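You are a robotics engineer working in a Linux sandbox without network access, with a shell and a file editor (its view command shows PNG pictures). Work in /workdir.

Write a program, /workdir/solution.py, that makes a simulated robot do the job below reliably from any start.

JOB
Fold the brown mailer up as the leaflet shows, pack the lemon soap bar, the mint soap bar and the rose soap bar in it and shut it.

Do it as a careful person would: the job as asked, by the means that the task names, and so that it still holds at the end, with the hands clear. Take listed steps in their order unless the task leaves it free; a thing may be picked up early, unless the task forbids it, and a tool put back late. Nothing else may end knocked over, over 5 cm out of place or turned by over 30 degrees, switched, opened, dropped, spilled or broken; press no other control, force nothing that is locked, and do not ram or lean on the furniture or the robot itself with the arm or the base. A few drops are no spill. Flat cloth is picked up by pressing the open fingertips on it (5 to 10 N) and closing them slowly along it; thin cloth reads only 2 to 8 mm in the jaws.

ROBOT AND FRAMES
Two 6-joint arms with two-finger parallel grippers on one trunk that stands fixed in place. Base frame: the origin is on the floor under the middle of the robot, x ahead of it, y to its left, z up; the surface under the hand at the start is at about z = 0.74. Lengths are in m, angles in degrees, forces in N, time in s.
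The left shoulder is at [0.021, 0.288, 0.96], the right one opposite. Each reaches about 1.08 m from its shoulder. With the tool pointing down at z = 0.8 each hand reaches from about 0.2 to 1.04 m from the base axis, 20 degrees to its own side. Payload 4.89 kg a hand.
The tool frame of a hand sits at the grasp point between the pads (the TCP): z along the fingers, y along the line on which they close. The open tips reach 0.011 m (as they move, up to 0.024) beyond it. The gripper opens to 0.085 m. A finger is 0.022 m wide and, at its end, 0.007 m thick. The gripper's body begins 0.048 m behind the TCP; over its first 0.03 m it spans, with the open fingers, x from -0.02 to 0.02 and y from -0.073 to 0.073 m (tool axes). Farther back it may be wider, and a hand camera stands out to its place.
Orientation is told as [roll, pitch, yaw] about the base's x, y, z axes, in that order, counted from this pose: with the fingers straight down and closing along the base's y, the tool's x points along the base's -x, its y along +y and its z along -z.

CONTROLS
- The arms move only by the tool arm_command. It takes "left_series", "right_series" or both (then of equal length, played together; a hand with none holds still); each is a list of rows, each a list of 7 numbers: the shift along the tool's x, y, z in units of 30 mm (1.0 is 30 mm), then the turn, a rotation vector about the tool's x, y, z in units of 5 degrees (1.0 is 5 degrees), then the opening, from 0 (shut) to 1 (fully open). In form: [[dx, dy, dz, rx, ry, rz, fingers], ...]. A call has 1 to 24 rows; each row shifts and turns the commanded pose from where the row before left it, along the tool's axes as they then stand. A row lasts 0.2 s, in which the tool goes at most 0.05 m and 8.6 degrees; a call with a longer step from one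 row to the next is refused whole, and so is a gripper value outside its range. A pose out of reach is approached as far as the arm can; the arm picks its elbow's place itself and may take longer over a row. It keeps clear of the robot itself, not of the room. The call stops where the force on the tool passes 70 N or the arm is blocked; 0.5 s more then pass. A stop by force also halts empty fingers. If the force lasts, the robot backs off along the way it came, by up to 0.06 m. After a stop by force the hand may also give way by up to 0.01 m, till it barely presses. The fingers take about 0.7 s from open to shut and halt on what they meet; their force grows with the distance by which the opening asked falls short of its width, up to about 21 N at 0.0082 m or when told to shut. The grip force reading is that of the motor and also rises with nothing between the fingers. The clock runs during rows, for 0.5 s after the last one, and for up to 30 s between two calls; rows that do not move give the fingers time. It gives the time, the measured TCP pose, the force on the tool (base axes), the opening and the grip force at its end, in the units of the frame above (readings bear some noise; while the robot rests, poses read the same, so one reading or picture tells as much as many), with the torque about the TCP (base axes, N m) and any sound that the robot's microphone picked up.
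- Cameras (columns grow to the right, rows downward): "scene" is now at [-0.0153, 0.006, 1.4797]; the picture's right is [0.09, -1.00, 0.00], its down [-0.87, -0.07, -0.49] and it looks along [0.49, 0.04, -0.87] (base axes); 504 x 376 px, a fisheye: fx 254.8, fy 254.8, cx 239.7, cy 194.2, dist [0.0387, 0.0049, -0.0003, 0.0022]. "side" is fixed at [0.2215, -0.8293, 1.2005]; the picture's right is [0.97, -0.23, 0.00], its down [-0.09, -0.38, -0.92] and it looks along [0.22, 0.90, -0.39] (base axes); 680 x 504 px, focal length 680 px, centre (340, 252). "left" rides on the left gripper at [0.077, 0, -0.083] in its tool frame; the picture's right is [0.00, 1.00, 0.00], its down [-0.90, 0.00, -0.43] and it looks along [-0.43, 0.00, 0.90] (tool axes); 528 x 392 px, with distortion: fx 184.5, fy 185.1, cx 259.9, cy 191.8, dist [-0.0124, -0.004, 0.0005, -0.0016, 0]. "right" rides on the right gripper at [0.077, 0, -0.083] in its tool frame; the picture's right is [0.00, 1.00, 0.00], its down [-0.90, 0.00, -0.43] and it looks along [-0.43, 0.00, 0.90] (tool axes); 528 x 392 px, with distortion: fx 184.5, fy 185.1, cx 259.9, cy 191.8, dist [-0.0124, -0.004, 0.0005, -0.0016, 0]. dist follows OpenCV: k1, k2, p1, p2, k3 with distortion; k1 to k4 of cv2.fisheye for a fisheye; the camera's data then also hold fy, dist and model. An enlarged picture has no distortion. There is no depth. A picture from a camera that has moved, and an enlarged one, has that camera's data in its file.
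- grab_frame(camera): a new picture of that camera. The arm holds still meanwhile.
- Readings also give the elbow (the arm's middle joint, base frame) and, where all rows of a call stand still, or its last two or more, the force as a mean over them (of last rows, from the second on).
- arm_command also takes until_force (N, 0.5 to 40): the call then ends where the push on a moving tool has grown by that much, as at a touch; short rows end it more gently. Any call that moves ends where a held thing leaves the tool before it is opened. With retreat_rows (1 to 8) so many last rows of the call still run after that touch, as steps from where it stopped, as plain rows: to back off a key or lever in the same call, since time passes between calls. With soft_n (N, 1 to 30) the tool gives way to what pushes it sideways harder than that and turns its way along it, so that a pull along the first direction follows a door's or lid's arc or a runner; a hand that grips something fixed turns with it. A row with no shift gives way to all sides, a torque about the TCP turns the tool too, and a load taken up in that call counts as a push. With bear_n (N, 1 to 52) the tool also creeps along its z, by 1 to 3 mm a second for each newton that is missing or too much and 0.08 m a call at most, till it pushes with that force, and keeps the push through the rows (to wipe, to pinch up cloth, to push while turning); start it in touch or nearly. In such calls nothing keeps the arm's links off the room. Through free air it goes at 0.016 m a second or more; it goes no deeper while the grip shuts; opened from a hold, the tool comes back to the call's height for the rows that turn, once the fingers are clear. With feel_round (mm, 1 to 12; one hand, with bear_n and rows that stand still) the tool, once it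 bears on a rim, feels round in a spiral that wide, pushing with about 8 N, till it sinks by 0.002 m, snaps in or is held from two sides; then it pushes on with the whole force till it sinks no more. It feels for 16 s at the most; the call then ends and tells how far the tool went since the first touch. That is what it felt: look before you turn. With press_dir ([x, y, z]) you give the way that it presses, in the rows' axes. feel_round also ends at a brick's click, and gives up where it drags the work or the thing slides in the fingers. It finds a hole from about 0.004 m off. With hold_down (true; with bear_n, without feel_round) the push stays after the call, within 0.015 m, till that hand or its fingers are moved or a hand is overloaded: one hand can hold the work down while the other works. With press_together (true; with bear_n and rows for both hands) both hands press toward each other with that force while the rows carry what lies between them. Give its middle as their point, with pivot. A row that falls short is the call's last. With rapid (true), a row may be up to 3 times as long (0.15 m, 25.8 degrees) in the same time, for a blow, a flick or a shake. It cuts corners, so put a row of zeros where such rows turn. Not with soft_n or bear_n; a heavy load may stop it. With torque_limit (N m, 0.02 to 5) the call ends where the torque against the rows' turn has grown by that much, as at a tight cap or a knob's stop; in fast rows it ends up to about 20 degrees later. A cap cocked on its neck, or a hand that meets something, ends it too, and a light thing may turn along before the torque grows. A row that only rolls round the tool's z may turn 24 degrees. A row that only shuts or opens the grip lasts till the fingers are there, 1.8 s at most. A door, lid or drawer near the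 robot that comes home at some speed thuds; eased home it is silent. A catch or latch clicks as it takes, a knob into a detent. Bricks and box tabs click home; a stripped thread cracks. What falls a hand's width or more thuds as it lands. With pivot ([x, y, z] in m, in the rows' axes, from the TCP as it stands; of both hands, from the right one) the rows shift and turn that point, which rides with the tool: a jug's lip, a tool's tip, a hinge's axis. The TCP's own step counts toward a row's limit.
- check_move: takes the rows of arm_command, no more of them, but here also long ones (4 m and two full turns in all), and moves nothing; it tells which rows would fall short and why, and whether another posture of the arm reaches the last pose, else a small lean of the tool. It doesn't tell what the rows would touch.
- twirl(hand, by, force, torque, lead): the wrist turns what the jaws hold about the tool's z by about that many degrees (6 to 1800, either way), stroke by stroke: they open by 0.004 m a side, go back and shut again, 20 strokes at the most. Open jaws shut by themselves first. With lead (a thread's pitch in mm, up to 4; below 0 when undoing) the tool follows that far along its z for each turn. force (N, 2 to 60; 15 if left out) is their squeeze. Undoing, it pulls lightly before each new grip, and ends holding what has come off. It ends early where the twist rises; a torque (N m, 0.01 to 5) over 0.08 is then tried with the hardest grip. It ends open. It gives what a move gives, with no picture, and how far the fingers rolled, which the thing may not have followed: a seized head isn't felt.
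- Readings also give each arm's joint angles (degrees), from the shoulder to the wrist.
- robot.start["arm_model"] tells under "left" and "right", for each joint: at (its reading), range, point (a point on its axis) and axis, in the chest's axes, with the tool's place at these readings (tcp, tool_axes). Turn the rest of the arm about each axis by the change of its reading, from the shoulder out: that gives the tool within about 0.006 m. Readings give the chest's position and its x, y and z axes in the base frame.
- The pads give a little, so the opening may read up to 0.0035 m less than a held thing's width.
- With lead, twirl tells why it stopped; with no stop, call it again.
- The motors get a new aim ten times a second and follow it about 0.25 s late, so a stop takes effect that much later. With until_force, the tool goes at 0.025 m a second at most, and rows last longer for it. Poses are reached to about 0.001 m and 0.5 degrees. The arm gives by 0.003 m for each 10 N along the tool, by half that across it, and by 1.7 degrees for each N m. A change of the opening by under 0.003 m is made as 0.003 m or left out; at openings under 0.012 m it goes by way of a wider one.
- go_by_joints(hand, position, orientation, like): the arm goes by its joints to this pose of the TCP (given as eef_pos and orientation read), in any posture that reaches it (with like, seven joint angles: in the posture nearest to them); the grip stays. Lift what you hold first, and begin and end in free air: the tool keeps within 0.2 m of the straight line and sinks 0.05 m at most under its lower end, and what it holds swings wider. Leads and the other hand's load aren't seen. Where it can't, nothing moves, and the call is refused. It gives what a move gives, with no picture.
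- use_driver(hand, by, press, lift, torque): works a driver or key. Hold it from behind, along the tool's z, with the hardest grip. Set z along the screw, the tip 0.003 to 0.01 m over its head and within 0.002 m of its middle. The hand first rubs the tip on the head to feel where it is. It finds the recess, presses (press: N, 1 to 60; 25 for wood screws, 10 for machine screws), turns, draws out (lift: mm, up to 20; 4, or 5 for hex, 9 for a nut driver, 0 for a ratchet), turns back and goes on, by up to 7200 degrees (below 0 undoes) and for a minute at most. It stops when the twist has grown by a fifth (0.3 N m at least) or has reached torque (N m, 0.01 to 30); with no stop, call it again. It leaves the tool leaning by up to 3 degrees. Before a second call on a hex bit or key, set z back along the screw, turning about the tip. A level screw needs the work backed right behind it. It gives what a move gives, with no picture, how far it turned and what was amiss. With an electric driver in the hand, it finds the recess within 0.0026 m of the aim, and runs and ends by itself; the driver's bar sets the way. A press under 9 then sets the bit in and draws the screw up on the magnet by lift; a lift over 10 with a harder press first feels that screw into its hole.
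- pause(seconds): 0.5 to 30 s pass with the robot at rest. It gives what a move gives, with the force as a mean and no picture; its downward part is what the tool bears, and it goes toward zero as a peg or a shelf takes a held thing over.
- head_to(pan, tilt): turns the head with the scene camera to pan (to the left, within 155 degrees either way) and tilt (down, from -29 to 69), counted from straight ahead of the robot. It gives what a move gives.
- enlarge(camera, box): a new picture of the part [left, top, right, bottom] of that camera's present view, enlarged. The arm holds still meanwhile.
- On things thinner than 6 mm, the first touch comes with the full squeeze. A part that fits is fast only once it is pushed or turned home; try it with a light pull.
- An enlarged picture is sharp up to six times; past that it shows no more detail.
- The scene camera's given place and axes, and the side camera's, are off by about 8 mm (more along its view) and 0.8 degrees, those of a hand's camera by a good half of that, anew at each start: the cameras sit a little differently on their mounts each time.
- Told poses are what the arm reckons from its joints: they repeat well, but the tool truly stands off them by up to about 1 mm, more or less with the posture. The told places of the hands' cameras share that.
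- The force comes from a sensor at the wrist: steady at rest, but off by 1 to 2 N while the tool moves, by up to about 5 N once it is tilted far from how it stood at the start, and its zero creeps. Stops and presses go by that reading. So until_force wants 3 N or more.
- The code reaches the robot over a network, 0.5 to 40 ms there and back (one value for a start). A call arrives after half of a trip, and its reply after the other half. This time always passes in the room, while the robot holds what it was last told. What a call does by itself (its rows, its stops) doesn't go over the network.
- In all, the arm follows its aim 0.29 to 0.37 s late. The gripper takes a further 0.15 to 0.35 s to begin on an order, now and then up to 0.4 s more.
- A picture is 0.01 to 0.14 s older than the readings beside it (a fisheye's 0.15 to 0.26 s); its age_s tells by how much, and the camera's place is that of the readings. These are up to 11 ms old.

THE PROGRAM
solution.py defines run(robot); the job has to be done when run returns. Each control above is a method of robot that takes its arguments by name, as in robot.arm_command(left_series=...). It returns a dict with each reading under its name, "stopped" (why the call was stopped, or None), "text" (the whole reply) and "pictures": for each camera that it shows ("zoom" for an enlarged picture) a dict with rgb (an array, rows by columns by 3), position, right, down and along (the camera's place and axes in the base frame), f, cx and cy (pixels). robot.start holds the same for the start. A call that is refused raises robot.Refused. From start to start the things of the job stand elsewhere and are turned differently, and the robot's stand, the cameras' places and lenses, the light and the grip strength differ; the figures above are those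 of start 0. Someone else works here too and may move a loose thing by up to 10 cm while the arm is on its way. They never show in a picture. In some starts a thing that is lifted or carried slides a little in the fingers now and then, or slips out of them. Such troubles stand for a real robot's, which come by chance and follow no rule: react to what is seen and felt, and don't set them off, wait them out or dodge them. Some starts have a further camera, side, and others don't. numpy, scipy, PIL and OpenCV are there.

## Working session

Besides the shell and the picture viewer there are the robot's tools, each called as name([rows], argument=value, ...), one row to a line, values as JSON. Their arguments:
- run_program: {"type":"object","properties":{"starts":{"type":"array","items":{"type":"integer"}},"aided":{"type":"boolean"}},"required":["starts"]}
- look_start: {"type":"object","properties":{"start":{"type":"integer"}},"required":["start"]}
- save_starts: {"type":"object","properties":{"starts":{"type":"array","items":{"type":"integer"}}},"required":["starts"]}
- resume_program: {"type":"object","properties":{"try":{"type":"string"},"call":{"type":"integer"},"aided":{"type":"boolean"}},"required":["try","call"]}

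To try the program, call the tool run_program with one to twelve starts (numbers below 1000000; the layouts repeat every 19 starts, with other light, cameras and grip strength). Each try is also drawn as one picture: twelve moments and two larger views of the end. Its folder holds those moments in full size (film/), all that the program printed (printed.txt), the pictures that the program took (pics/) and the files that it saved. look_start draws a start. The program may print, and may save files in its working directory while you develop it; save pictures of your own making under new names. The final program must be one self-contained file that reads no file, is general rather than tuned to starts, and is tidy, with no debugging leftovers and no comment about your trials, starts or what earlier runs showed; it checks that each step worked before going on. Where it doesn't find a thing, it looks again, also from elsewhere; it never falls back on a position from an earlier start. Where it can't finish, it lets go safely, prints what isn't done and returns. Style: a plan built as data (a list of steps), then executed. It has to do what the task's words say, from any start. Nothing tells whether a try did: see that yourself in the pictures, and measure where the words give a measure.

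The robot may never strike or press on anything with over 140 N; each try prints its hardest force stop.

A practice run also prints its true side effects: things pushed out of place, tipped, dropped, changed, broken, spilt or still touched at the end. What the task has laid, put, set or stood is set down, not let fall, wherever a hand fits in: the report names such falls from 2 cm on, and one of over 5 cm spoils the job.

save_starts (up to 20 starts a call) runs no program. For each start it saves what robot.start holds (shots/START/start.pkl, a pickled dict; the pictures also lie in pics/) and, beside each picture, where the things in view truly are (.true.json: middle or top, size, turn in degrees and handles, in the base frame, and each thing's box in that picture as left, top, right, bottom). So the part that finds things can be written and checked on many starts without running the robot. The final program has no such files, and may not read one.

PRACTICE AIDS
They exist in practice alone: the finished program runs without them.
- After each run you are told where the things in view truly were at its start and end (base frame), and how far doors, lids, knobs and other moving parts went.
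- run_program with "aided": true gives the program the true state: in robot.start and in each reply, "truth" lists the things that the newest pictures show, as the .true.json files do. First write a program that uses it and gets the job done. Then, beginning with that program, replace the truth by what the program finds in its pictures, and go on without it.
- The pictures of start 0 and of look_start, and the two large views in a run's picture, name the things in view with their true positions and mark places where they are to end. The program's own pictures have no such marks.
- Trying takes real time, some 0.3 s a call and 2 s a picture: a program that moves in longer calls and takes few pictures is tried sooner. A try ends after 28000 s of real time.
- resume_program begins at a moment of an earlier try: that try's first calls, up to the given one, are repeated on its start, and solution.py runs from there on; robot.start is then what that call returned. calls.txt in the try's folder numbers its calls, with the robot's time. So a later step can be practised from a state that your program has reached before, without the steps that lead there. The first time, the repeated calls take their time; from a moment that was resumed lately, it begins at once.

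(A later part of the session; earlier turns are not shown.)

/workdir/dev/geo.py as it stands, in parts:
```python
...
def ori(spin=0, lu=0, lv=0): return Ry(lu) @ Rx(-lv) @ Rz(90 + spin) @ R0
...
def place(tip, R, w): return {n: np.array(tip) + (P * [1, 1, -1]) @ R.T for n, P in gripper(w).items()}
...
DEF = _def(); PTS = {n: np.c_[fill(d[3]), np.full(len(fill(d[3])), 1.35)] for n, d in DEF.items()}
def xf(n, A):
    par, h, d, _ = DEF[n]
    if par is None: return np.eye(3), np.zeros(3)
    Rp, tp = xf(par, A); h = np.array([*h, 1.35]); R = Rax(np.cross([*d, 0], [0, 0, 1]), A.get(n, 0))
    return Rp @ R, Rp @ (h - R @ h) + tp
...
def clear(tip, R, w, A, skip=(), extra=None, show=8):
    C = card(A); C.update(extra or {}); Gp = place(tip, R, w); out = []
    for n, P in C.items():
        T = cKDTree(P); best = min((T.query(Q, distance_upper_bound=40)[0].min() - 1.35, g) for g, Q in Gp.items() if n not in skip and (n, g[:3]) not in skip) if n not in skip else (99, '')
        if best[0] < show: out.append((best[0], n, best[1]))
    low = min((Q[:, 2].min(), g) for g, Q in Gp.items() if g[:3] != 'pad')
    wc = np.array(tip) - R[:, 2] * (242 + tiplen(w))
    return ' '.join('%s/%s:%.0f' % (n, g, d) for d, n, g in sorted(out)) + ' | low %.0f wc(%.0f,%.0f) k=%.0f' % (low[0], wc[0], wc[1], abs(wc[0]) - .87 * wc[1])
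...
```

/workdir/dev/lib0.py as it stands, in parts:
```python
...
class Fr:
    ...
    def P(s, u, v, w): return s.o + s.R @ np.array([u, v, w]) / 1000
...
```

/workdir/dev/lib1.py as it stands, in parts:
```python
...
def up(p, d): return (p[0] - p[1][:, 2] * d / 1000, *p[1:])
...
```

View /workdir/pics/r.png

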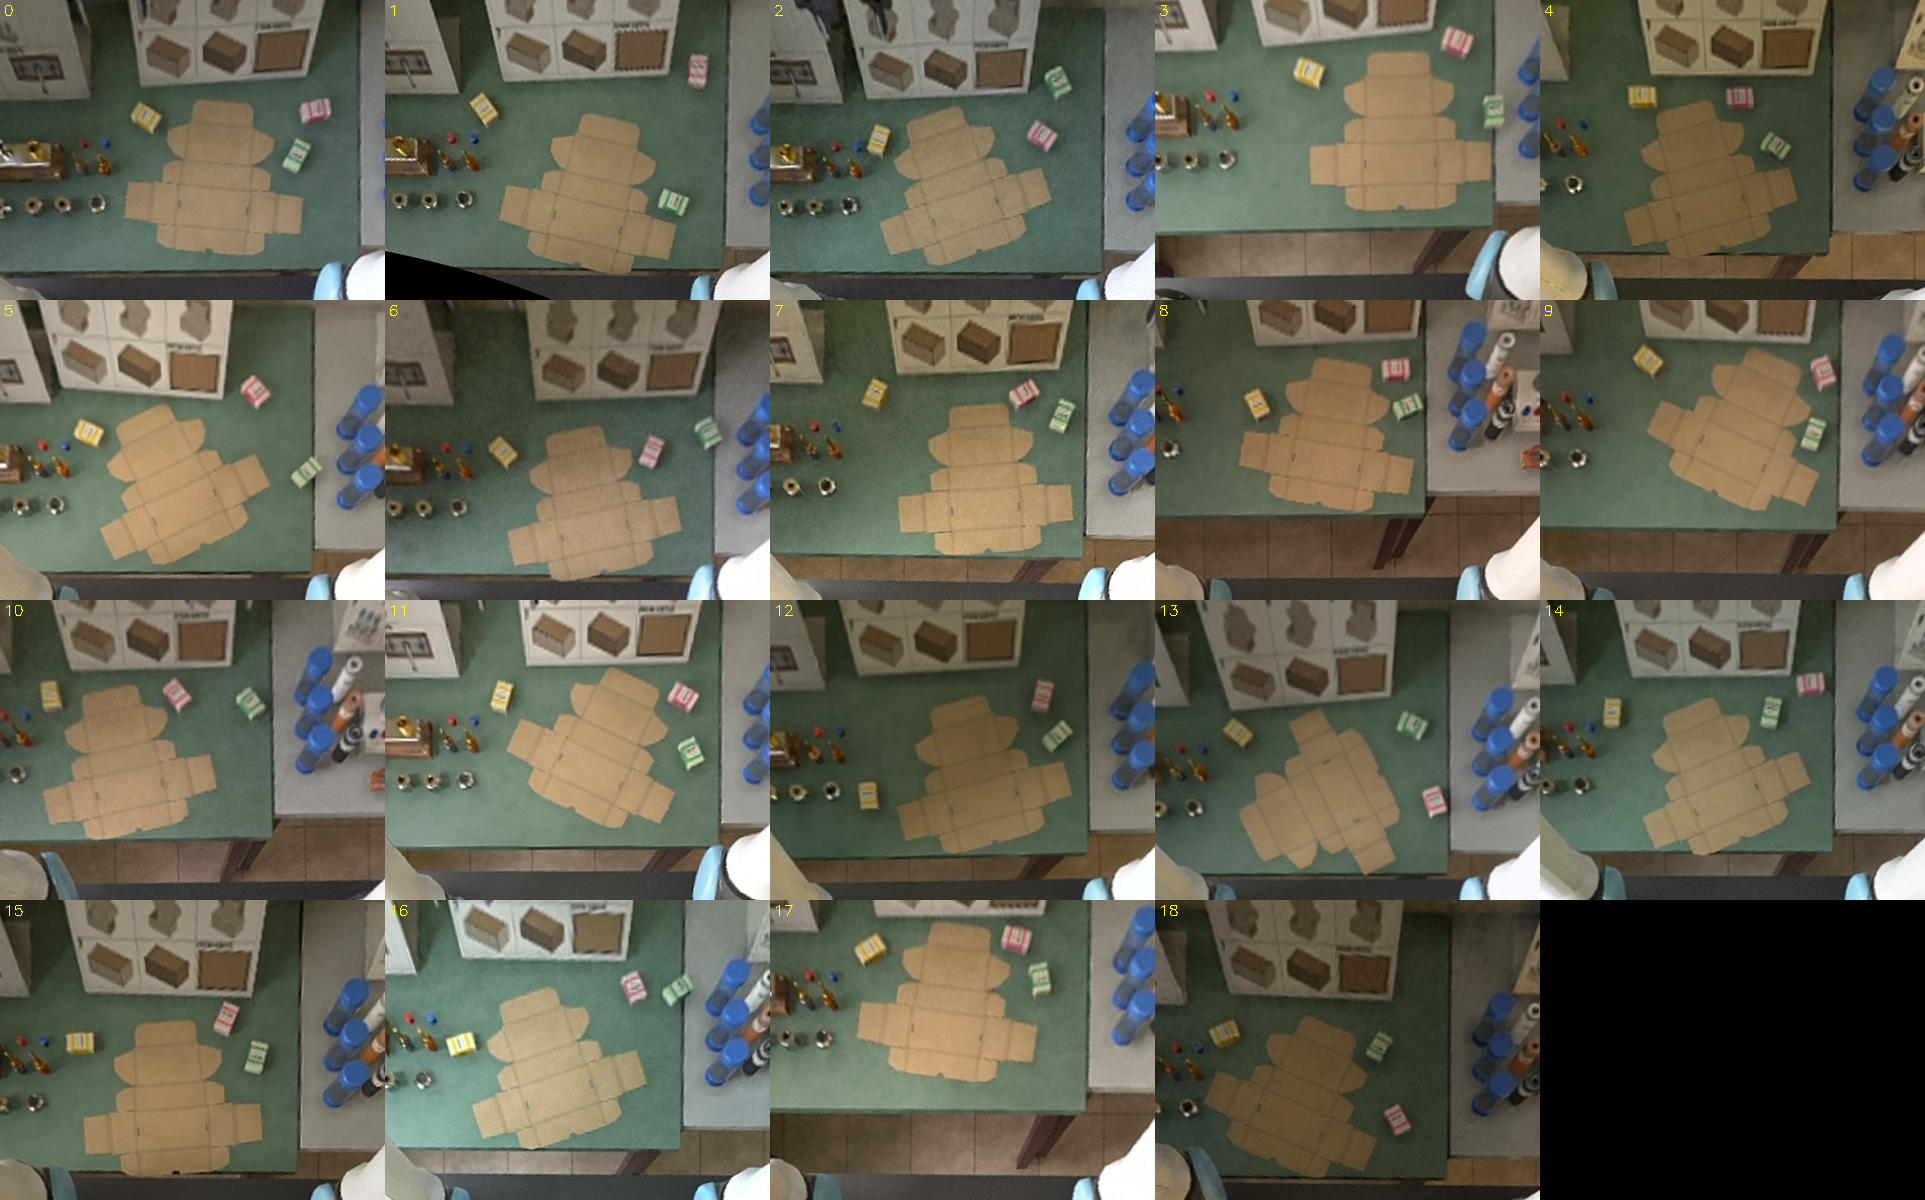

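```bash
cd /workdir; mkdir -p dev/old; mv dev/e*.py dev/lib0.py dev/lib1.py dev/old/
cat > dev/a_core.py <<'E'
from collections import namedtuple

import cv2
import numpy as np
from scipy.spatial.transform import Rotation

HANDS = ('left', 'right')
DOWN = np.diag([-1., 1., -1.])
CARD = 2.7

Pose = namedtuple('Pose', 'tip R width')


class Trouble(Exception):
    """A step did not go as it should."""


def rot(axis, degrees):
    return Rotation.from_euler(axis, degrees, degrees=True).as_matrix()


def cos_sin(degrees):
    return np.cos(np.radians(degrees)), np.sin(np.radians(degrees))


def tip_length(width):
    """How far the fingertips reach beyond the TCP at this opening (mm)."""
    return np.sqrt(57.15 ** 2 - (width / 2 - 5.4) ** 2) - 32.9


def tcp_of(pose):
    return pose.tip - pose.R[:, 2] * tip_length(pose.width)


class Frame:
    """Axes on the bench: u to the mailer's right, v toward its lid, w up."""

    def __init__(self, x, y, z, yaw):
        self.origin = np.array([x, y, z], float)
        self.yaw = yaw
        self.R = rot('z', yaw)

    def point(self, u, v, w=0.):
        return self.origin + self.R @ np.array([u, v, w], float)

    def local(self, point):
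        return (np.asarray(point) - self.origin) @ self.R

    def pose(self, u, v, w, width=0., spin=0., lean_u=0., lean_v=0., side=1):
        R = self.R @ rot('y', side * lean_u) @ rot('x', -lean_v) @ rot('z', 90 + side * spin) @ DOWN
        return Pose(self.point(side * u, v, w), R, width)

    def path(self, keys, side=1):
        return [self.pose(*key, side=side) for key in keys]


class Arms:
    def __init__(self, robot):
        self.robot = robot
        self.reply = robot.start
        self.aim = {hand: self.measured(hand) for hand in HANDS}

    def measured(self, hand):
        R = rot('xyz', self.reply[hand + '_orientation']) @ DOWN
        width = float(np.clip(self.reply[hand + '_grip_width'] * 1000, 0, 85))
        return Pose(np.array(self.reply[hand + '_eef_pos']) * 1000 + R[:, 2] * tip_length(width), R, width)

    def force(self, hand):
        return np.array(self.reply[hand + '_force'])

    def wait(self, seconds):
        self.reply = self.robot.pause(seconds=seconds)

    @staticmethod
    def between(a, b, n):
        turn = Rotation.from_matrix(a.R.T @ b.R).as_rotvec()
        return [Pose(a.tip + (b.tip - a.tip) * t, a.R @ Rotation.from_rotvec(turn * t).as_matrix(),
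                     a.width + (b.width - a.width) * t) for t in np.arange(1, n + 1) / n]

    def sample(self, hand, way, step):
        poses, a = [], self.aim[hand]
        for b in way:
            turn = np.degrees(Rotation.from_matrix(a.R.T @ b.R).magnitude())
            n = max(np.linalg.norm(b.tip - a.tip) / step, turn / min(8, 3 + step / 4), abs(b.width - a.width) / 22, 1)
            poses += self.between(a, b, int(np.ceil(n - 1e-6)))
            a = b
        return poses

    def move(self, ways, step=36., **options):
        tracks = {hand: self.sample(hand, way, step) for hand, way in ways.items() if way}
        length = max(map(len, tracks.values()))
        for first in range(0, length, 24):
            series = {}
            for hand, track in tracks.items():
                rows = []
                for i in range(first, min(first + 24, length)):
                    a, b = self.aim[hand], track[min(i, len(track) - 1)]
                    shift = a.R.T @ (tcp_of(b) - tcp_of(a)) / 30
                    turn = Rotation.from_matrix(a.R.T @ b.R).as_rotvec(degrees=True) / 5
                    rows.append([*map(float, shift), *map(float, turn), float(np.clip(b.width / 85, 0, 1))])
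                    self.aim[hand] = b
                series[hand + '_series'] = rows
            self.reply = self.robot.arm_command(**series, **options)
            if self.reply['stopped']:
                raise Trouble('stopped: ' + self.reply['stopped'][:150])
            if 'out of reach' in self.reply['text']:
                raise Trouble('short: ' + str([l for l in self.reply['text'].split('\n') if 'out of reach' in l])[:300])
E
cat > dev/b_dbg.py <<'E'
import time, traceback
np.set_printoptions(precision=1, suppress=True, linewidth=200)
_log = open('log.txt', 'w')
def print(*a): _log.write(' '.join(str(x) for x in a) + '\n'); _log.flush()
PIV = {'left outer wall': (-93, 0), 'right outer wall': (93, 0), 'back wall': (0, 51.7), 'front wall': (0, -51.7)}
CEN = {'left lid wing': (-105.5, 164.2), 'right lid wing': (105.5, 164.2), 'left back ear': (-112.7, 81.5), 'right back ear': (112.7, 81.5), 'left front ear': (-112.7, -81.5), 'right front ear': (112.7, -81.5),
       'left inner wall': (-193.8, 0), 'right inner wall': (193.8, 0), 'left wall top': (-159.7, 0), 'right wall top': (159.7, 0), 'left outer wall': (-124.7, 0), 'right outer wall': (124.7, 0), 'tuck flap': (0, 242.3), 'lid': (0, 164.4), 'back wall': (0, 83.2), 'front wall': (0, -82.5)}
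def true_frame(rep):
    A, B = [], []; yaw0 = None
    for t in rep['truth']:
        n = t['name'][13:]
        if t['name'] == 'brown mailer': A.append((0, 0)); B.append(t['centre'][:2]); yaw0 = t['yaw']
        if t['name'].startswith('brown mailer '):
            if n in PIV: A.append(PIV[n]); B.append(t['pivot'][:2])
            if n in CEN and t['centre'][2] < .7425: A.append(CEN[n]); B.append(t['centre'][:2])
    A = np.array(A, float); B = np.array(B) * 1000; a, b_ = A - A.mean(0), B - B.mean(0)
    yaw = np.degrees(np.arctan2((a[:, 0] * b_[:, 1] - a[:, 1] * b_[:, 0]).sum(), (a * b_).sum())) if len(A) > 2 else yaw0
    o = B.mean(0) - rot('z', yaw)[:2, :2] @ A.mean(0)
    return Frame(o[0], o[1], 740, yaw)
_seen = {}
def angles(rep, M=None):
    out = []
    for t in rep.get('truth', []):
        if t['name'] == 'brown mailer':
            if M is not None:
                T = true_frame(rep); d = M.local(T.origin); k = 'M'; val = '%.1f,%.1f/%.1f' % (d[0], d[1], (T.yaw - M.yaw + 180) % 360 - 180) + ('/t%s' % t['tilt'] if t['tilt'] else '') + ('/z%d' % round(t['centre'][2] * 1000) if t['centre'][2] > .7425 else '')
                v = np.array([d[0], d[1], (T.yaw - M.yaw) * 2, t['tilt'], t['centre'][2] * 500])
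                if k not in _seen or np.abs(v - _seen[k]).max() > .9: out.append('M' + val); _seen[k] = v
        elif 'now' in t and 'mailer' in t['name']:
            k = ''.join(w[0] for w in t['name'].split()[2:]).upper()
            if abs(t['now'] - _seen.get(k, 0)) > .9: out.append(k + '=%.0f' % t['now']); _seen[k] = t['now']
    return ' '.join(sorted(out))
def st(b, M, tag, hs=()):
    s = tag
    for h in ([hs] if isinstance(hs, str) else hs):
        p = b.measured(h)
        s += ' | %s %.1f,%.1f,%.1f F %.0f,%.0f,%.0f' % (h[0], *M.local(p.tip), *(b.force(h) @ M.R)) + (' w%.1f' % p.width if p.width > 1 else '')
    print(s, '|', angles(b.reply, M), *[l[:140] for l in b.reply['text'].split('\n') if any(w in l.lower() for w in ('sound', 'heard', 'click', 'thud'))])
def ang(b, name):
    for t in b.reply['truth']:
        if t['name'] == 'brown mailer ' + name: return t['now']
def snap(b, box=(170, 150, 510, 480), cam='side'):
    print('   snap', angles(b.robot.enlarge(camera=cam, box=list(box))))
def alla(): print('ALL', ' '.join('%s=%.0f' % (k, v) for k, v in sorted(_seen.items()) if k != 'M' and abs(v) > .9))
def run(robot):
    b = Arms(robot)
    try: main(b)
    except Trouble as e: print('TROUBLE', e); st(b, true_frame(b.reply), 'at', HANDS)
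    alla(); print('END', b.reply['clock'])
E
cat > dev/c_walls.py <<'E'
def hands_for(side):
    return ('right', 'left') if side > 0 else ('left', 'right')

def press_keys(u, v, rest, depth, top=40):
    return [(u, v, w, *rest) for w in (top, 14, 9, 6, 3.5, 0, -depth)]

def face_key(u, sign, r, w, half, spin, lean):
    """closed finger whose inner bottom edge stands at r beyond the hinge of the front (-1) or back (+1) wall; lean is outward"""
    c, s = cos_sin(lean)
    return (u, sign * (51.7 + r + half * c), w - half * s, 0, spin, 0, sign * lean)

def on_face(angle, along):
    c, s = cos_sin(angle)
    return along * c + 1.35 * s, 1.35 + along * s - 1.35 * c

def catch_edge(b, M, hand, key, length, want, side):
    """returns the radius at which the finger pushes the edge with the wanted force"""
    go = lambda pts, **k: b.move({hand: M.path([key(*p) for p in pts], side)}, **k)
    low = -.8
    go([(length + 4, 25), (length + 4, 7), (length + 4, 3), (length + 4, 1), (length + 4, low), (length + 3, low)])
    st(b, M, 'table', hand); f0 = b.force(hand) @ M.R
    r = length - want / 3.5
    go([(length + 1, low), (length, low), (r, low)]); st(b, M, 'edge %.1f' % (length - r), hand)
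    go([(r, 0.5), (r, 2), (r, 4)]); st(b, M, 'raised', hand)
    f = abs((b.force(hand) @ M.R)[1])
    return r - np.clip((want - f) / 2.5, -2, 3)

def front_wall(b, M, s):
    W, Hh = hands_for(s); L = 62.8; U = 28
    key = lambda r, w, lean=-4: face_key(U, -1, r, w, 11, 0, lean)
    go = lambda pts, **k: b.move({W: M.path([key(*p) for p in pts], s)}, **k)
    rest = (0, 0, -25, 15)
    b.move({Hh: M.path([(-40, 40, 150, *rest)] + press_keys(18, 28, rest, 8), s), W: M.path([(140, -100, 200, 0, 0, 0, 4), key(L + 4, 100), key(L + 4, 30)], s)}); st(b, M, 'hold', Hh)
    r = catch_edge(b, M, W, key, L, 11, s)
    arc = lambda r, a: (r * cos_sin(a)[0], r * cos_sin(a)[1])
    go([arc(r, a) for a in (6, 13, 21, 29, 36)]); st(b, M, 'lifted', W)
    go([arc(r + 1, 26), arc(r + 3, 16), (L + 3, 12), (L + 3, 3.5)]); st(b, M, 'off')
    def face(a):
        c, n = cos_sin(a)
        return (61.5 * c + 1.35 * n - np.interp(a, [45, 70], [2, 0]), max(3, 61.5 * n - np.interp(a, [55, 90], [7, 14])))
    go([face(a) for a in (9, 18, 28, 40, 52, 64, 77, 90)]); st(b, M, 'f90', W)
    over = [(*on_face(a, 48), l) for a, l in ((105, 0), (120, 3), (135, 8), (148, 10), (155, 12), (160, 12))]
    go(over); st(b, M, 'over', (W, Hh))
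    b.wait(12); st(b, M, 'dwell', W)
    go(over[-2::-1] + [(*on_face(90, 48), 3), (*on_face(72, 48), 3), (35, 60, 0), (40, 110, 0)]); st(b, M, 'back')
    b.move({Hh: M.path([(18, 28, 15, *rest), (-20, 45, 110, *rest)], s), W: M.path([(130, -60, 150, 0, 20, 0, 0)], s)}); st(b, M, 'free')

def flap_hold(M, s, depth=7):
    return M.path([(178, 0, 110, 70, 90, 5, 0)] + press_keys(178, 0, (70, 90, 5, 0), depth), s)

def back_wall(b, M, s):
    W, Hh = hands_for(s); L = 220.8; U = -30
    key = lambda r, w, lean=-8: face_key(U, 1, r, w, 7, 90, lean)
    go = lambda pts, **k: b.move({W: M.path([key(*p) for p in pts], s)}, **k)
    b.move({Hh: flap_hold(M, -s), W: M.path([(130, 120, 150, 0, 70, 0, 0), (110, 240, 110, 0, 90, 0, -8), key(L + 4, 60), key(L + 4, 30)], s)}); st(b, M, 'hold', Hh)
    r = catch_edge(b, M, W, key, L, 6, s)
    arc = lambda r, a: (r * cos_sin(a)[0], r * cos_sin(a)[1])
    go([arc(r - a / 10, a) for a in (3, 6, 10, 15)]); st(b, M, 'l15', W)
    go([arc(r - a / 10, a) for a in (20, 25, 30)]); st(b, M, 'lifted', W)
    go([arc(r - 2, 24), arc(r, 18), arc(r + 4, 13), (L + 9, 40), (L + 9, 15)]); st(b, M, 'off', W)
    def edge(a): x, w = arc(215, a); return (x + 4, w - 24, np.interp(a, [10, 60], [-8, 0]))
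    go([edge(a) for a in (12, 18, 25, 33)]); st(b, M, 'e33', W)
    go([edge(a) for a in (42, 52, 62, 72, 82)]); st(b, M, 'e82', W)
    go([(*on_face(a, r), l) for a, r, l in ((92, 192, 0), (102, 190, 0), (112, 175, 5))]); st(b, M, 'e112', W)
    go([(*on_face(a, r), l) for a, r, l in ((120, 135, 10), (124, 90, 12), (126, 48, 12))], step=20); st(b, M, 'slid', W)
    over = [(*on_face(a, 48), l) for a, l in ((136, 8), (146, 5), (152, 5), (158, 5))]
    go(over); st(b, M, 'over', (W, Hh))
    b.wait(12); st(b, M, 'dwell', W)
    go(over[-2::-1] + [(*on_face(a, 48), l) for a, l in ((124, 14), (106, 24), (90, 32))] + [(45, 55, 25), (80, 70, 8)]); st(b, M, 'back')
    b.move({W: M.path([(200, 130, 110, 0, 90, 0, 0), (200, 0, 130, 0, 90, 0, 0)], s)}); st(b, M, 'free')
E
cat > dev/x.py <<'E'
def main(b):
    front_wall(b, true_frame(b.reply), -1); print(b.reply['clock'])
    back_wall(b, true_frame(b.reply), -1); snap(b)
E
cat > dev/mk <<'E'
#!/bin/bash
cd /workdir; cat dev/[a-w]_*.py dev/x.py > solution.py; python3 -m pyflakes solution.py 2>/dev/null | grep -i undefined; python3 -c "import ast;ast.parse(open('solution.py').read())"
E
chmod +x dev/mk; dev/mk
```

```text
(no output)
```

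run_program(starts=[0], aided=true)

```text
start 0: the program ran to its end; ended at 74 s after 27 calls; force stops 0; side effects: parcel right inner is still touched; picture: runs/029_start0/film.png
truly, at the start (base frame, m): brown mailer middle [0.353, -0.044, 0.741], turned -96.0 degrees; lemon soap bar middle [0.58, 0.125, 0.748], turned -33.0 degrees; brown mailer inside top [0.357, -0.044, 0.743], turned -96.0 degrees; mint soap bar middle [0.478, -0.254, 0.748], turned 62.0 degrees; rose soap bar middle [0.59, -0.301, 0.748], turned -170.0 degrees; filter housing middle [0.565, -0.503, 0.789], turned -90.0 degrees; blue button middle [0.52, 0.23, 0.747], turned -90.0 degrees; red ringed valve middle [0.45, 0.23, 0.774], turned -90.0 degrees; brown mailer left lid wing middle [0.528, 0.044, 0.741], turned to 0.0 degrees (shut 90.0, open 0.0); filter housing middle [0.475, -0.503, 0.789], turned -90.0 degrees; brown mailer left back ear middle [0.446, 0.06, 0.741], turned to 0.0 degrees (shut 90.0, open 0.0); red button middle [0.52, 0.288, 0.747], turned -90.0 degrees; blue ringed valve middle [0.45, 0.288, 0.774], turned -90.0 degrees; brown mailer left inner wall middle [0.373, 0.149, 0.741], turned to -0.0 degrees (shut 90.0, open 0.0); brown mailer left wall top middle [0.37, 0.115, 0.741], turned to -0.0 degrees (shut 90.0, open 0.0); brown mailer left outer wall middle [0.366, 0.081, 0.741], turned to -0.0 degrees (shut 90.0, open 0.0)
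truly, at the end (base frame, m): brown mailer middle [0.356, -0.044, 0.742], turned -96.0 degrees; lemon soap bar middle [0.58, 0.125, 0.748], turned -33.0 degrees; brown mailer inside top [0.36, -0.044, 0.744], turned -96.0 degrees; mint soap bar middle [0.478, -0.254, 0.748], turned 62.0 degrees; rose soap bar middle [0.59, -0.301, 0.748], turned -170.0 degrees; brown mailer right inner wall middle [0.336, -0.236, 0.741], turned to 0.8 degrees (shut 90.0, open 0.0); brown mailer right wall top middle [0.339, -0.203, 0.741], turned to -0.3 degrees (shut 90.0, open 0.0); brown mailer right outer wall middle [0.343, -0.168, 0.742], turned to -0.5 degrees (shut 90.0, open 0.0); brown mailer right front ear middle [0.283, -0.146, 0.772], turned to -29.9 degrees (shut 90.0, open 0.0); brown mailer right back ear middle [0.425, -0.164, 0.742], turned to 0.0 degrees (shut 90.0, open 0.0); brown mailer left inner wall middle [0.376, 0.149, 0.742], turned to 0.1 degrees (shut 90.0, open 0.0); brown mailer left wall top middle [0.372, 0.115, 0.742], turned to 0.1 degrees (shut 90.0, open 0.0); brown mailer left front ear middle [0.306, 0.072, 0.772], turned to -29.9 degrees (shut 90.0, open 0.0); red ringed valve middle [0.45, 0.23, 0.774], turned -90.0 degrees; brown mailer left outer wall middle [0.369, 0.081, 0.742], turned to 0.1 degrees (shut 90.0, open 0.0); spout ring middle [0.367, 0.255, 0.746], turned -90.0 degrees
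truly, parts that move: brown mailer left lid wing turns from 90 (shut) to 0 (open) degrees: 0 at the start, 0 to 0.3 on the way, 0.3 at the end; brown mailer left back ear turns from 90 (shut) to 0 (open) degrees: 0 at the start, 0 to 0.3 on the way, 0.3 at the end; brown mailer left inner wall turns from 90 (shut) to 0 (open) degrees: -0 at the start, -0 to 0.1 on the way, 0.1 at the end; brown mailer left wall top turns from 90 (shut) to 0 (open) degrees: -0 at the start, -0 to 0.1 on the way, 0.1 at the end; brown mailer left outer wall turns from 90 (shut) to 0 (open) degrees: -0 at the start, -0 to 0.1 on the way, 0.1 at the end; brown mailer back wall turns from 90 (shut) to 0 (open) degrees: 0.1 at the start, -0.5 to 0.1 on the way, -0.5 at the end; brown mailer front wall turns from 90 (shut) to 0 (open) degrees: 0 at the start, 0 to 153.9 on the way, 91.7 at the end; brown mailer left front ear turns from 90 (shut) to 0 (open) degrees: 0 at the start, -55.1 to 0 on the way, -29.9 at the end
```

```bash
cd /workdir; dev/l
```

```text
runs/029_start0
hold | r -18.0,27.9,5.5 F 5,-10,40 | M0.1,0.4/0.1
table | l -28.0,-129.8,0.8 F -0,-2,2 | 
edge 3.1 | l -28.0,-124.7,0.8 F 0,-5,4 | 
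raised | l -28.6,-124.5,3.7 F 1,-3,-1 | FW=2
lifted | l -29.0,-113.3,33.5 F -3,-12,1 | FW=31 M-0.6,2.9/-0.1
off | FW=12
f90 | l -27.6,-65.1,48.7 F 0,-4,1 | FW=87
over | l -27.9,-21.1,24.3 F -3,-12,19 | r -18.5,30.6,5.6 F 3,-3,39 | FW=147 LFE=-27 RFE=-27
dwell | l -27.9,-18.1,20.1 F -2,-3,8 | FW=154 LFE=-55 RFE=-55
back | FW=92 LFE=-30 RFE=-30
free | 
32.5
hold | r 178.2,0.6,3.2 F 0,-1,26 w77.3 | M0.2,0.1/0.0
table | l 30.5,281.6,0.7 F -1,1,1 | 
edge 1.7 | l 30.1,277.6,0.5 F 1,2,1 | 
raised | l 30.3,277.3,4.6 F 1,2,-2 | 
l15 | l 30.1,268.3,57.6 F -1,5,-0 | L=9 TF=4
lifted | l 30.5,244.0,108.0 F 0,1,-1 | L=1 TF=0
off | l 30.6,287.6,16.3 F -1,0,-1 | 
e33 | l 30.3,242.4,93.7 F -0,-0,-1 | 
e82 | l 30.3,91.6,188.5 F -1,1,-0 | 
e112 | l 30.0,-6.2,163.2 F -0,-1,0 | 
slid | l 30.5,31.7,38.9 F -0,-0,0 | 
over | l 30.5,14.6,19.3 F -0,-0,-0 | r 178.2,0.7,3.1 F 1,-3,27 w76.8 | 
dwell | l 30.3,14.6,19.2 F -0,0,-0 | 
back | 
free | 
   snap 
ALL FW=92 LFE=-30 RFE=-30
END 74.3
27 74.3 s enlarge
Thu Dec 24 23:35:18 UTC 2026
```

```bash
cd /workdir; cat > dev/c_walls.py <<'E'
def hands_for(side):
    return ('right', 'left') if side > 0 else ('left', 'right')

def press_keys(u, v, rest, depth, top=40):
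    return [(u, v, w, *rest) for w in (top, 14, 9, 6, 3.5, 0, -depth)]

def finger(u, v, w, sign, spin, lean):
    """closed finger that stands on the `sign` side of v and has its near bottom edge at (v, w); lean is toward that side"""
    c, s = cos_sin(lean)
    half = 7 if spin else 11
    return (u, v + sign * half * c, w - half * s, 0, spin, 0, sign * lean)

def on_face(angle, along):
    c, s = cos_sin(angle)
    return along * c + 1.35 * s, 1.35 + along * s - 1.35 * c

def arc(r, a): return (r * cos_sin(a)[0], r * cos_sin(a)[1])

def lift_edge(b, M, hand, key, L, side, want=11):
    go = lambda pts, **k: b.move({hand: M.path([key(*p) for p in pts], side)}, **k)
    push = lambda: abs((b.force(hand) @ M.R)[1])
    low = -1.
    r = L - 4
    go([(L + 5, 25), (L + 5, 7), (L + 5, 3), (L + 5, 1), (L + 5, low), (L + 4, low), (L + 1, low), (L - 1, low), (r, low)]); st(b, M, 'edge', hand)
    go([(r, 0.5), (r, 2.5), (r, 5)]); st(b, M, 'raised', hand)
    r -= np.clip((want - push()) / 2.5, -2, 3)
    go([arc(r, a) for a in (6, 13, 21, 29, 36)]); st(b, M, 'lifted %.1f' % (L - r), hand)
    go([arc(r + 1, 26), arc(r + 3, 16), (L + 4, 12), (L + 4, 3.5)]); st(b, M, 'off')

def front_wall(b, M, s):
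    W, Hh = hands_for(s); L = 61.5; U = 28
    key = lambda r, w, lean=-4: finger(U, -51.7 - r, w, -1, 0, lean)
    go = lambda pts, **k: b.move({W: M.path([key(*p) for p in pts], s)}, **k)
    rest = (0, 0, -25, 15)
    b.move({Hh: M.path([(-40, 40, 150, *rest)] + press_keys(18, 28, rest, 8), s), W: M.path([(140, -100, 200, 0, 0, 0, 4), key(L + 5, 100), key(L + 5, 30)], s)}); st(b, M, 'hold', Hh)
    lift_edge(b, M, W, key, L, s)
    def face(a):
        c, n = cos_sin(a)
        return (L * c + 1.35 * n - np.interp(a, [45, 70], [2, 0]), max(3, L * n - np.interp(a, [55, 90], [7, 14])))
    over = [(*on_face(a, 48), l) for a, l in ((105, 0), (120, 3), (135, 8), (146, 10), (153, 10))]
    go([face(a) for a in (9, 18, 28, 40, 52, 64, 77, 90)] + over); st(b, M, 'over', (W, Hh))
    b.wait(12); st(b, M, 'dwell', W)
    go(over[-2::-1] + [(*on_face(90, 48), 3), (*on_face(72, 48), 3), (35, 60, 0), (40, 110, 0)]); st(b, M, 'back')
    b.move({Hh: M.path([(18, 28, 15, *rest), (-20, 60, 60, *rest)], s), W: M.path([(150, -20, 130, 0, 30, 0, 0)], s)}); st(b, M, 'free')

def flap_hold(M, s, depth=7):
    return M.path([(178, 0, 110, 62, 90, 5, 0)] + press_keys(178, 0, (62, 90, 5, 0), depth), s)

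def back_wall(b, M, s):
    W, Hh = hands_for(s); L = 57; U = -10
    key = lambda r, w, lean=-8: finger(U, 214.2 + r, w, 1, 90, lean)
    rest = (0, 0, -28, -14)
    b.move({Hh: M.path([(U - 10, 132, 60, *rest)] + press_keys(U - 10, 132, rest, 7), s), W: M.path([(170, 150, 130, 0, 70, 0, 0), (110, 260, 110, 0, 90, 0, -8), key(L + 5, 70), key(L + 5, 30)], s)}); st(b, M, 'hold', Hh)
    lift_edge(b, M, W, key, L, s)
    go = lambda keys, **k: b.move({W: M.path(keys, s)}, **k)
    pad = lambda r, w, width: (U, 214.2 + r - width / 2, w, width, 90, 0, 0)
    go([key(L + 4, 30)] + [pad(L + 5, 36, 70)] * 2 + [pad(L + 5, 12, 70), pad(L + 4, 4.5, 70)]
       + [pad(arc(L, a)[0] - 1, max(4.5, arc(L, a)[1] - 7), 70) for a in (10, 20, 32, 45, 58)] + [pad(arc(L, 70)[0], 42, 50), pad(arc(L, 78)[0], 36, 25)] + [pad(0, 33, 0)] * 3); st(b, M, 'pinch', W)
    b.move({Hh: M.path([(U - 10, 132, 20, *rest), (-150, 70, 110, 30, -45, -10, 0)], s) + flap_hold(M, -s)}); st(b, M, 'rehold', Hh)
    def pull(a, width=0, up=0): x, w = arc(162.5, a); return (U, 51.7 + x, w + 33 + up, width, 90, 0, 0)
    go([pull(a) for a in (3, 10, 20, 30, 40, 50, 60, 70, 80, 90, 100, 110, 120, 130, 136)]); st(b, M, 'pulled', (W, Hh))
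    b.wait(4)
    go([pull(a) for a in (125, 115, 105, 95, 85, 77)] + [pull(77, 30)] * 3 + [pull(77, 30, 45)]); st(b, M, 'free')
    key = lambda r, w, lean: finger(U, 51.7 + r, w, 1, 90, lean)
    over = [key(*on_face(a, 48), l) for a, l in ((66, 38), (80, 36), (92, 32), (106, 24), (122, 15), (136, 8), (146, 5), (153, 5))]
    go([(U, 150, 235, 0, 90, 0, 0), (U, 175, 150, 0, 90, 0, 15), (U, 140, 60, 0, 90, 0, 25)] + over[:2]); st(b, M, 'behind', W)
    go(over[2:]); st(b, M, 'over', (W, Hh))
    b.wait(12); st(b, M, 'dwell', W)
    go(over[-2:0:-1] + [(U, 125, 60, 0, 90, 0, 20), (U + 20, 150, 80, 0, 90, 0, 5)]); st(b, M, 'back')
    go([(200, 150, 110, 0, 90, 0, 0), (210, 20, 130, 0, 90, 0, 0)]); st(b, M, 'free')
E
dev/mk
```

```text
(no output)
```

run_program(starts=[0], aided=true)

```text
start 0: the program ran to its end; ended at 88 s after 25 calls; force stops 0; side effects: parcel right dust is still touched; parcel right inner is still touched; picture: runs/030_start0/film.png
truly, at the start (base frame, m): brown mailer middle [0.353, -0.044, 0.741], turned -96.0 degrees; lemon soap bar middle [0.58, 0.125, 0.748], turned -33.0 degrees; brown mailer inside top [0.357, -0.044, 0.743], turned -96.0 degrees; mint soap bar middle [0.478, -0.254, 0.748], turned 62.0 degrees; rose soap bar middle [0.59, -0.301, 0.748], turned -170.0 degrees; filter housing middle [0.565, -0.503, 0.789], turned -90.0 degrees; blue button middle [0.52, 0.23, 0.747], turned -90.0 degrees; red ringed valve middle [0.45, 0.23, 0.774], turned -90.0 degrees; brown mailer left lid wing middle [0.528, 0.044, 0.741], turned to 0.0 degrees (shut 90.0, open 0.0); filter housing middle [0.475, -0.503, 0.789], turned -90.0 degrees; brown mailer left back ear middle [0.446, 0.06, 0.741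], turned to 0.0 degrees (shut 90.0, open 0.0); red button middle [0.52, 0.288, 0.747], turned -90.0 degrees; blue ringed valve middle [0.45, 0.288, 0.774], turned -90.0 degrees; brown mailer left inner wall middle [0.373, 0.149, 0.741], turned to -0.0 degrees (shut 90.0, open 0.0); brown mailer left wall top middle [0.37, 0.115, 0.741], turned to -0.0 degrees (shut 90.0, open 0.0); brown mailer left outer wall middle [0.366, 0.081, 0.741], turned to -0.0 degrees (shut 90.0, open 0.0)
truly, at the end (base frame, m): brown mailer middle [0.355, -0.043, 0.742], turned -96.0 degrees; lemon soap bar middle [0.58, 0.125, 0.748], turned -33.0 degrees; brown mailer inside top [0.359, -0.044, 0.743], turned -96.0 degrees; mint soap bar middle [0.478, -0.254, 0.748], turned 62.0 degrees; rose soap bar middle [0.59, -0.301, 0.748], turned -170.0 degrees; brown mailer right inner wall middle [0.336, -0.236, 0.741], turned to 0.9 degrees (shut 90.0, open 0.0); brown mailer right wall top middle [0.339, -0.202, 0.741], turned to -0.8 degrees (shut 90.0, open 0.0); brown mailer right outer wall middle [0.342, -0.168, 0.742], turned to -0.0 degrees (shut 90.0, open 0.0); brown mailer right back ear middle [0.382, -0.159, 0.769], turned to -7.9 degrees (shut 90.0, open 0.0); brown mailer right front ear middle [0.286, -0.149, 0.771], turned to -12.0 degrees (shut 90.0, open 0.0); brown mailer right lid wing middle [0.335, -0.147, 0.837], turned to 3.6 degrees (shut 90.0, open 0.0); brown mailer left lid wing middle [0.357, 0.062, 0.837], turned to 0.3 degrees (shut 90.0, open 0.0); brown mailer left inner wall middle [0.374, 0.15, 0.742], turned to -0.0 degrees (shut 90.0, open 0.0); red ringed valve middle [0.45, 0.23, 0.774], turned -90.0 degrees; brown mailer left back ear middle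 [0.404, 0.065, 0.769], turned to -7.9 degrees (shut 90.0, open 0.0); brown mailer left wall top middle [0.37, 0.116, 0.742], turned to 0.0 degrees (shut 90.0, open 0.0)
truly, parts that move: brown mailer left lid wing turns from 90 (shut) to 0 (open) degrees: 0 at the start, 0 to 0.3 on the way, 0.3 at the end; brown mailer left back ear turns from 90 (shut) to 0 (open) degrees: 0 at the start, -20 to 0.3 on the way, -7.9 at the end; brown mailer left inner wall turns from 90 (shut) to 0 (open) degrees: -0 at the start, -0 to -0 on the way, -0 at the end; brown mailer left wall top turns from 90 (shut) to 0 (open) degrees: -0 at the start, -0 to -0 on the way, 0 at the end; brown mailer left outer wall turns from 90 (shut) to 0 (open) degrees: -0 at the start, -0 to 0.1 on the way, 0.1 at the end; brown mailer back wall turns from 90 (shut) to 0 (open) degrees: 0.1 at the start, 0 to 145 on the way, 121.5 at the end; brown mailer front wall turns from 90 (shut) to 0 (open) degrees: -0 at the start, -0 to 146 on the way, 86.7 at the end; brown mailer left front ear turns from 90 (shut) to 0 (open) degrees: 0 at the start, -26.5 to 0 on the way, -12.1 at the end
```

```bash
cd /workdir; dev/l
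```

```text
runs/030_start0
hold | r -17.8,27.8,5.6 F 6,-10,41 | M-0.1,0.2/0.1
edge | l -28.1,-124.2,0.8 F -0,-12,5 | M-0.3,1.2/0.0
raised | l -28.7,-123.5,5.1 F -0,-7,-2 | FW=4
lifted 5.5 | l -29.1,-113.5,33.0 F -3,-13,2 | FW=31 M-0.9,3.2/-0.2
off | FW=11
over | l -27.9,-22.7,27.3 F -2,-9,14 | r -18.5,30.8,5.6 F 3,-1,37 | FW=143 LFE=-16 RFE=-16
dwell | l -28.0,-21.2,26.0 F -1,-4,9 | FW=146 LFE=-26 RFE=-26
back | FW=87 LFE=-12 RFE=-12
free | 
31.1
hold | r 20.0,132.2,5.7 F 4,-6,31 | M-0.1,0.1/0.0
edge | l 9.9,276.9,0.7 F -1,9,-1 | 
raised | l 9.9,276.3,6.2 F -0,9,-2 | TF=6
lifted 4.7 | l 9.7,266.2,33.4 F 0,10,1 | TF=35
off | TF=8
pinch | l 10.0,214.9,36.7 F -1,0,6 w2.8 | TF=89
rehold | r 177.8,0.6,3.3 F 2,-2,29 w68.1 | 
pulled | l 10.4,-67.6,147.6 F -0,-3,4 w3.2 | r 177.8,0.5,3.3 F 0,-2,28 w69.2 | BW=133 L=6 TF=-49
free | BW=74 L=1 RLW=2 TF=-0
behind | l 9.9,66.4,43.7 F -1,0,0 | BW=84
over | l 10.1,19.6,28.9 F -2,7,11 | r 177.8,0.3,3.3 F -0,-3,27 w68.1 | BW=142 L=-0 LBE=-10 M-0.1,-1.1/0.4 RBE=-10 RLW=0
dwell | l 10.1,18.2,27.3 F 0,5,7 | BW=145 LBE=-20 RBE=-20
back | BW=122 L=1 LBE=-8 RBE=-8 RLW=3
free | RLW=4
   snap 
ALL BW=122 FW=87 L=1 LBE=-8 LFE=-12 RBE=-8 RFE=-12 RLW=4
END 88.3
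25 88.3 s enlarge
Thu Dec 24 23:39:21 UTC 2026
```

```bash
cd /workdir; cat > dev/ear.py <<'E'
import sys; sys.path.insert(0,'dev')
from geo import *
def push_angle(key, name, A, lo, hi):
    """least angle of the panel at which no gripper point lies in front of it"""
    u,v,w,wd,sp,lu,lv = key; Gp = place((u,v,w), ori(sp,lu,lv), wd)
    par,h,d,poly = DEF[name]; Rp,tp = xf(par,A); best=(-99,'',0,0)
    d=np.array([*d,0.]); h=np.array([*h,1.35]); t=np.cross(d,[0,0,1]); poly=np.array(poly,np.float32)
    for g,Q in Gp.items():
        q=(Q-tp)@Rp-h; a=q@d; z=q[:,2]; r=np.hypot(a,z); an=np.degrees(np.arctan2(z,a))+np.degrees(np.arcsin(np.clip(1.35/np.maximum(r,1e-6),0,1)))
        s=q@t; P=h[:2]+np.outer(r,d[:2])+np.outer(s,t[:2]); ok=(an>lo)&(an<hi)&(r<70)
        for i in np.where(ok)[0][np.argsort(-an[ok])]:
            if an[i]<best[0]: break
            if cv2.pointPolygonTest(poly,(float(P[i,0]),float(P[i,1])),False)>=0: best=(an[i],g,r[i],Q[i,2]); break
    return best
def check(keys, name, A, a0, sub=1):
    a=a0; K=np.array(keys,float)
    K=np.array([K[i]+(K[i+1]-K[i])*j/sub for i in range(len(K)-1) for j in range(sub)]+[K[-1]])
    for k in K:
        b=push_angle(k,name,A,a-60,a+45); a=max(a,b[0]); A=dict(A,**{name:a})
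        print(tuple(int(x) for x in k),'a=%.0f %s r%.0f w%.0f |'%b, clear(k[:3],ori(*k[4:]),k[3],A,skip=(name,'base','ROW','RWT','RIW'),show=9))
if __name__=='__main__':
    A=dict(FW=88,BW=87,RBE=-15,RFE=-15)
    BACK=[(172,30,45,80,90,14,-5),(160,32,18,80,90,16,-5),(136,32,18,80,90,18,-6),(134,14,18,76,90,17,-6),(129,5,17,62,90,15,-6),(120,8,15,36,90,13,-10),(110,13,13,14,90,13,-14),(102,19,11,0,90,13,-19),(88,20,11,0,90,13,-20),(78,24,11,0,90,13,-23),(69,31,11,0,90,13,-26)]
    check(BACK,'RBE',A,-15)
    A['RBE']=92
    FRONT=[(135,-88,13,0,90,10,0),(133,-60,13,0,90,10,0),(127,-43,13,0,90,12,0),(116,-31,13,0,90,13,2),(102,-23,13,0,90,13,4),(88,-22,13,0,90,13,6),(78,-24,12,0,90,13,7),(69,-30,12,0,90,13,8)]
    check(FRONT,'RFE',A,-15)
    FRONT=[(132,-88,13,0,0,18,5),(130,-60,13,0,0,18,5),(123,-43,13,0,0,20,5),(112,-31,13,0,0,22,5),(98,-20,13,0,0,24,6),(84,-19,13,0,0,24,7),(74,-22,12,0,0,22,8),(65,-27,12,0,0,20,9)]
    check(FRONT,'RFE',A,-15)
E
python3 dev/ear.py
```

```text
(172, 30, 45, 80, 90, 14, -5) a=-99  r0 w0 |  | low 74 wc(233,8) k=227
(160, 32, 18, 80, 90, 16, -5) a=-99  r0 w0 |  | low 46 wc(230,10) k=221
(136, 32, 18, 80, 90, 18, -6) a=-17 pad- r48 w46 | RLW/palm:7 | low 45 wc(214,5) k=210
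(134, 14, 18, 76, 90, 17, -6) a=9 pad- r43 w50 |  | low 45 wc(208,-13) k=220
(129, 5, 17, 62, 90, 15, -6) a=32 pad- r34 w23 | RLW/link-:2 RFE/link+:5 | low 46 wc(196,-22) k=215
(120, 8, 15, 36, 90, 13, -10) a=56 pad- r34 w21 | RLW/link-:1 | low 43 wc(179,-38) k=212
(110, 13, 13, 14, 90, 13, -14) a=81 pad+ r49 w13 | RLW/link-:5 | low 41 wc(168,-51) k=213
(102, 19, 11, 0, 90, 13, -19) a=91 pad+ r40 w11 | RFE/link+:6 RLW/link-:9 | low 39 wc(159,-68) k=217
(88, 20, 11, 0, 90, 13, -20) a=118 pad- r29 w16 | FW/link+:1 RFE/link+:2 | low 39 wc(144,-71) k=206
(78, 24, 11, 0, 90, 13, -23) a=138 pad- r31 w16 | FW/link+:-1 RFE/link+:-1 | low 37 wc(133,-80) k=203
(69, 31, 11, 0, 90, 13, -26) a=156 pad- r35 w16 | RFE/link+:-1 FW/link+:-0 | low 36 wc(123,-86) k=197
(135, -88, 13, 0, 90, 10, 0) a=-25 pad- r49 w46 |  | low 48 wc(181,-88) k=258
(133, -60, 13, 0, 90, 10, 0) a=15 link- r38 w54 |  | low 48 wc(179,-60) k=231
(127, -43, 13, 0, 90, 12, 0) a=40 pad- r36 w23 |  | low 47 wc(182,-43) k=220
(116, -31, 13, 0, 90, 13, 2) a=66 pad- r38 w23 |  | low 47 wc(176,-22) k=195
(102, -23, 13, 0, 90, 13, 4) a=90 pad- r36 w15 |  | low 46 wc(162,-4) k=166
(88, -22, 13, 0, 90, 13, 6) a=123 pad+ r22 w24 | RBE/link-:3 RLW/link-:6 FW/link+:6 | low 46 wc(148,6) k=142
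(78, -24, 12, 0, 90, 13, 7) a=147 link+ r14 w62 | RBE/link-:-0 FW/link+:4 RLW/link-:6 L/link-:7 | low 44 wc(137,8) k=130
(69, -30, 12, 0, 90, 13, 8) a=173 link+ r17 w62 | FW/link+:-1 RBE/link-:1 | low 44 wc(128,7) k=122
(132, -88, 13, 0, 0, 18, 5) a=-24 pad+ r49 w45 |  | low 44 wc(214,-65) k=270
(130, -60, 13, 0, 0, 18, 5) a=17 link+ r38 w54 |  | low 44 wc(212,-37) k=244
(123, -43, 13, 0, 0, 20, 5) a=44 pad+ r32 w24 |  | low 43 wc(214,-20) k=231
(112, -31, 13, 0, 0, 22, 5) a=71 pad+ r36 w24 |  | low 42 wc(211,-8) k=218
(98, -20, 13, 0, 0, 24, 6) a=93 pad+ r22 w26 | RLW/block:8 | low 41 wc(206,8) k=199
(84, -19, 13, 0, 0, 24, 7) a=123 pad+ r27 w27 | RBE/link+:2 RLW/block:4 | low 41 wc(191,13) k=180
(74, -22, 12, 0, 0, 22, 8) a=142 pad+ r32 w25 | RBE/link+:0 RLW/block:4 | low 40 wc(173,15) k=160
(65, -27, 12, 0, 0, 20, 9) a=157 pad+ r34 w16 | RBE/link-:4 RLW/block:6 | low 41 wc(155,15) k=142
```

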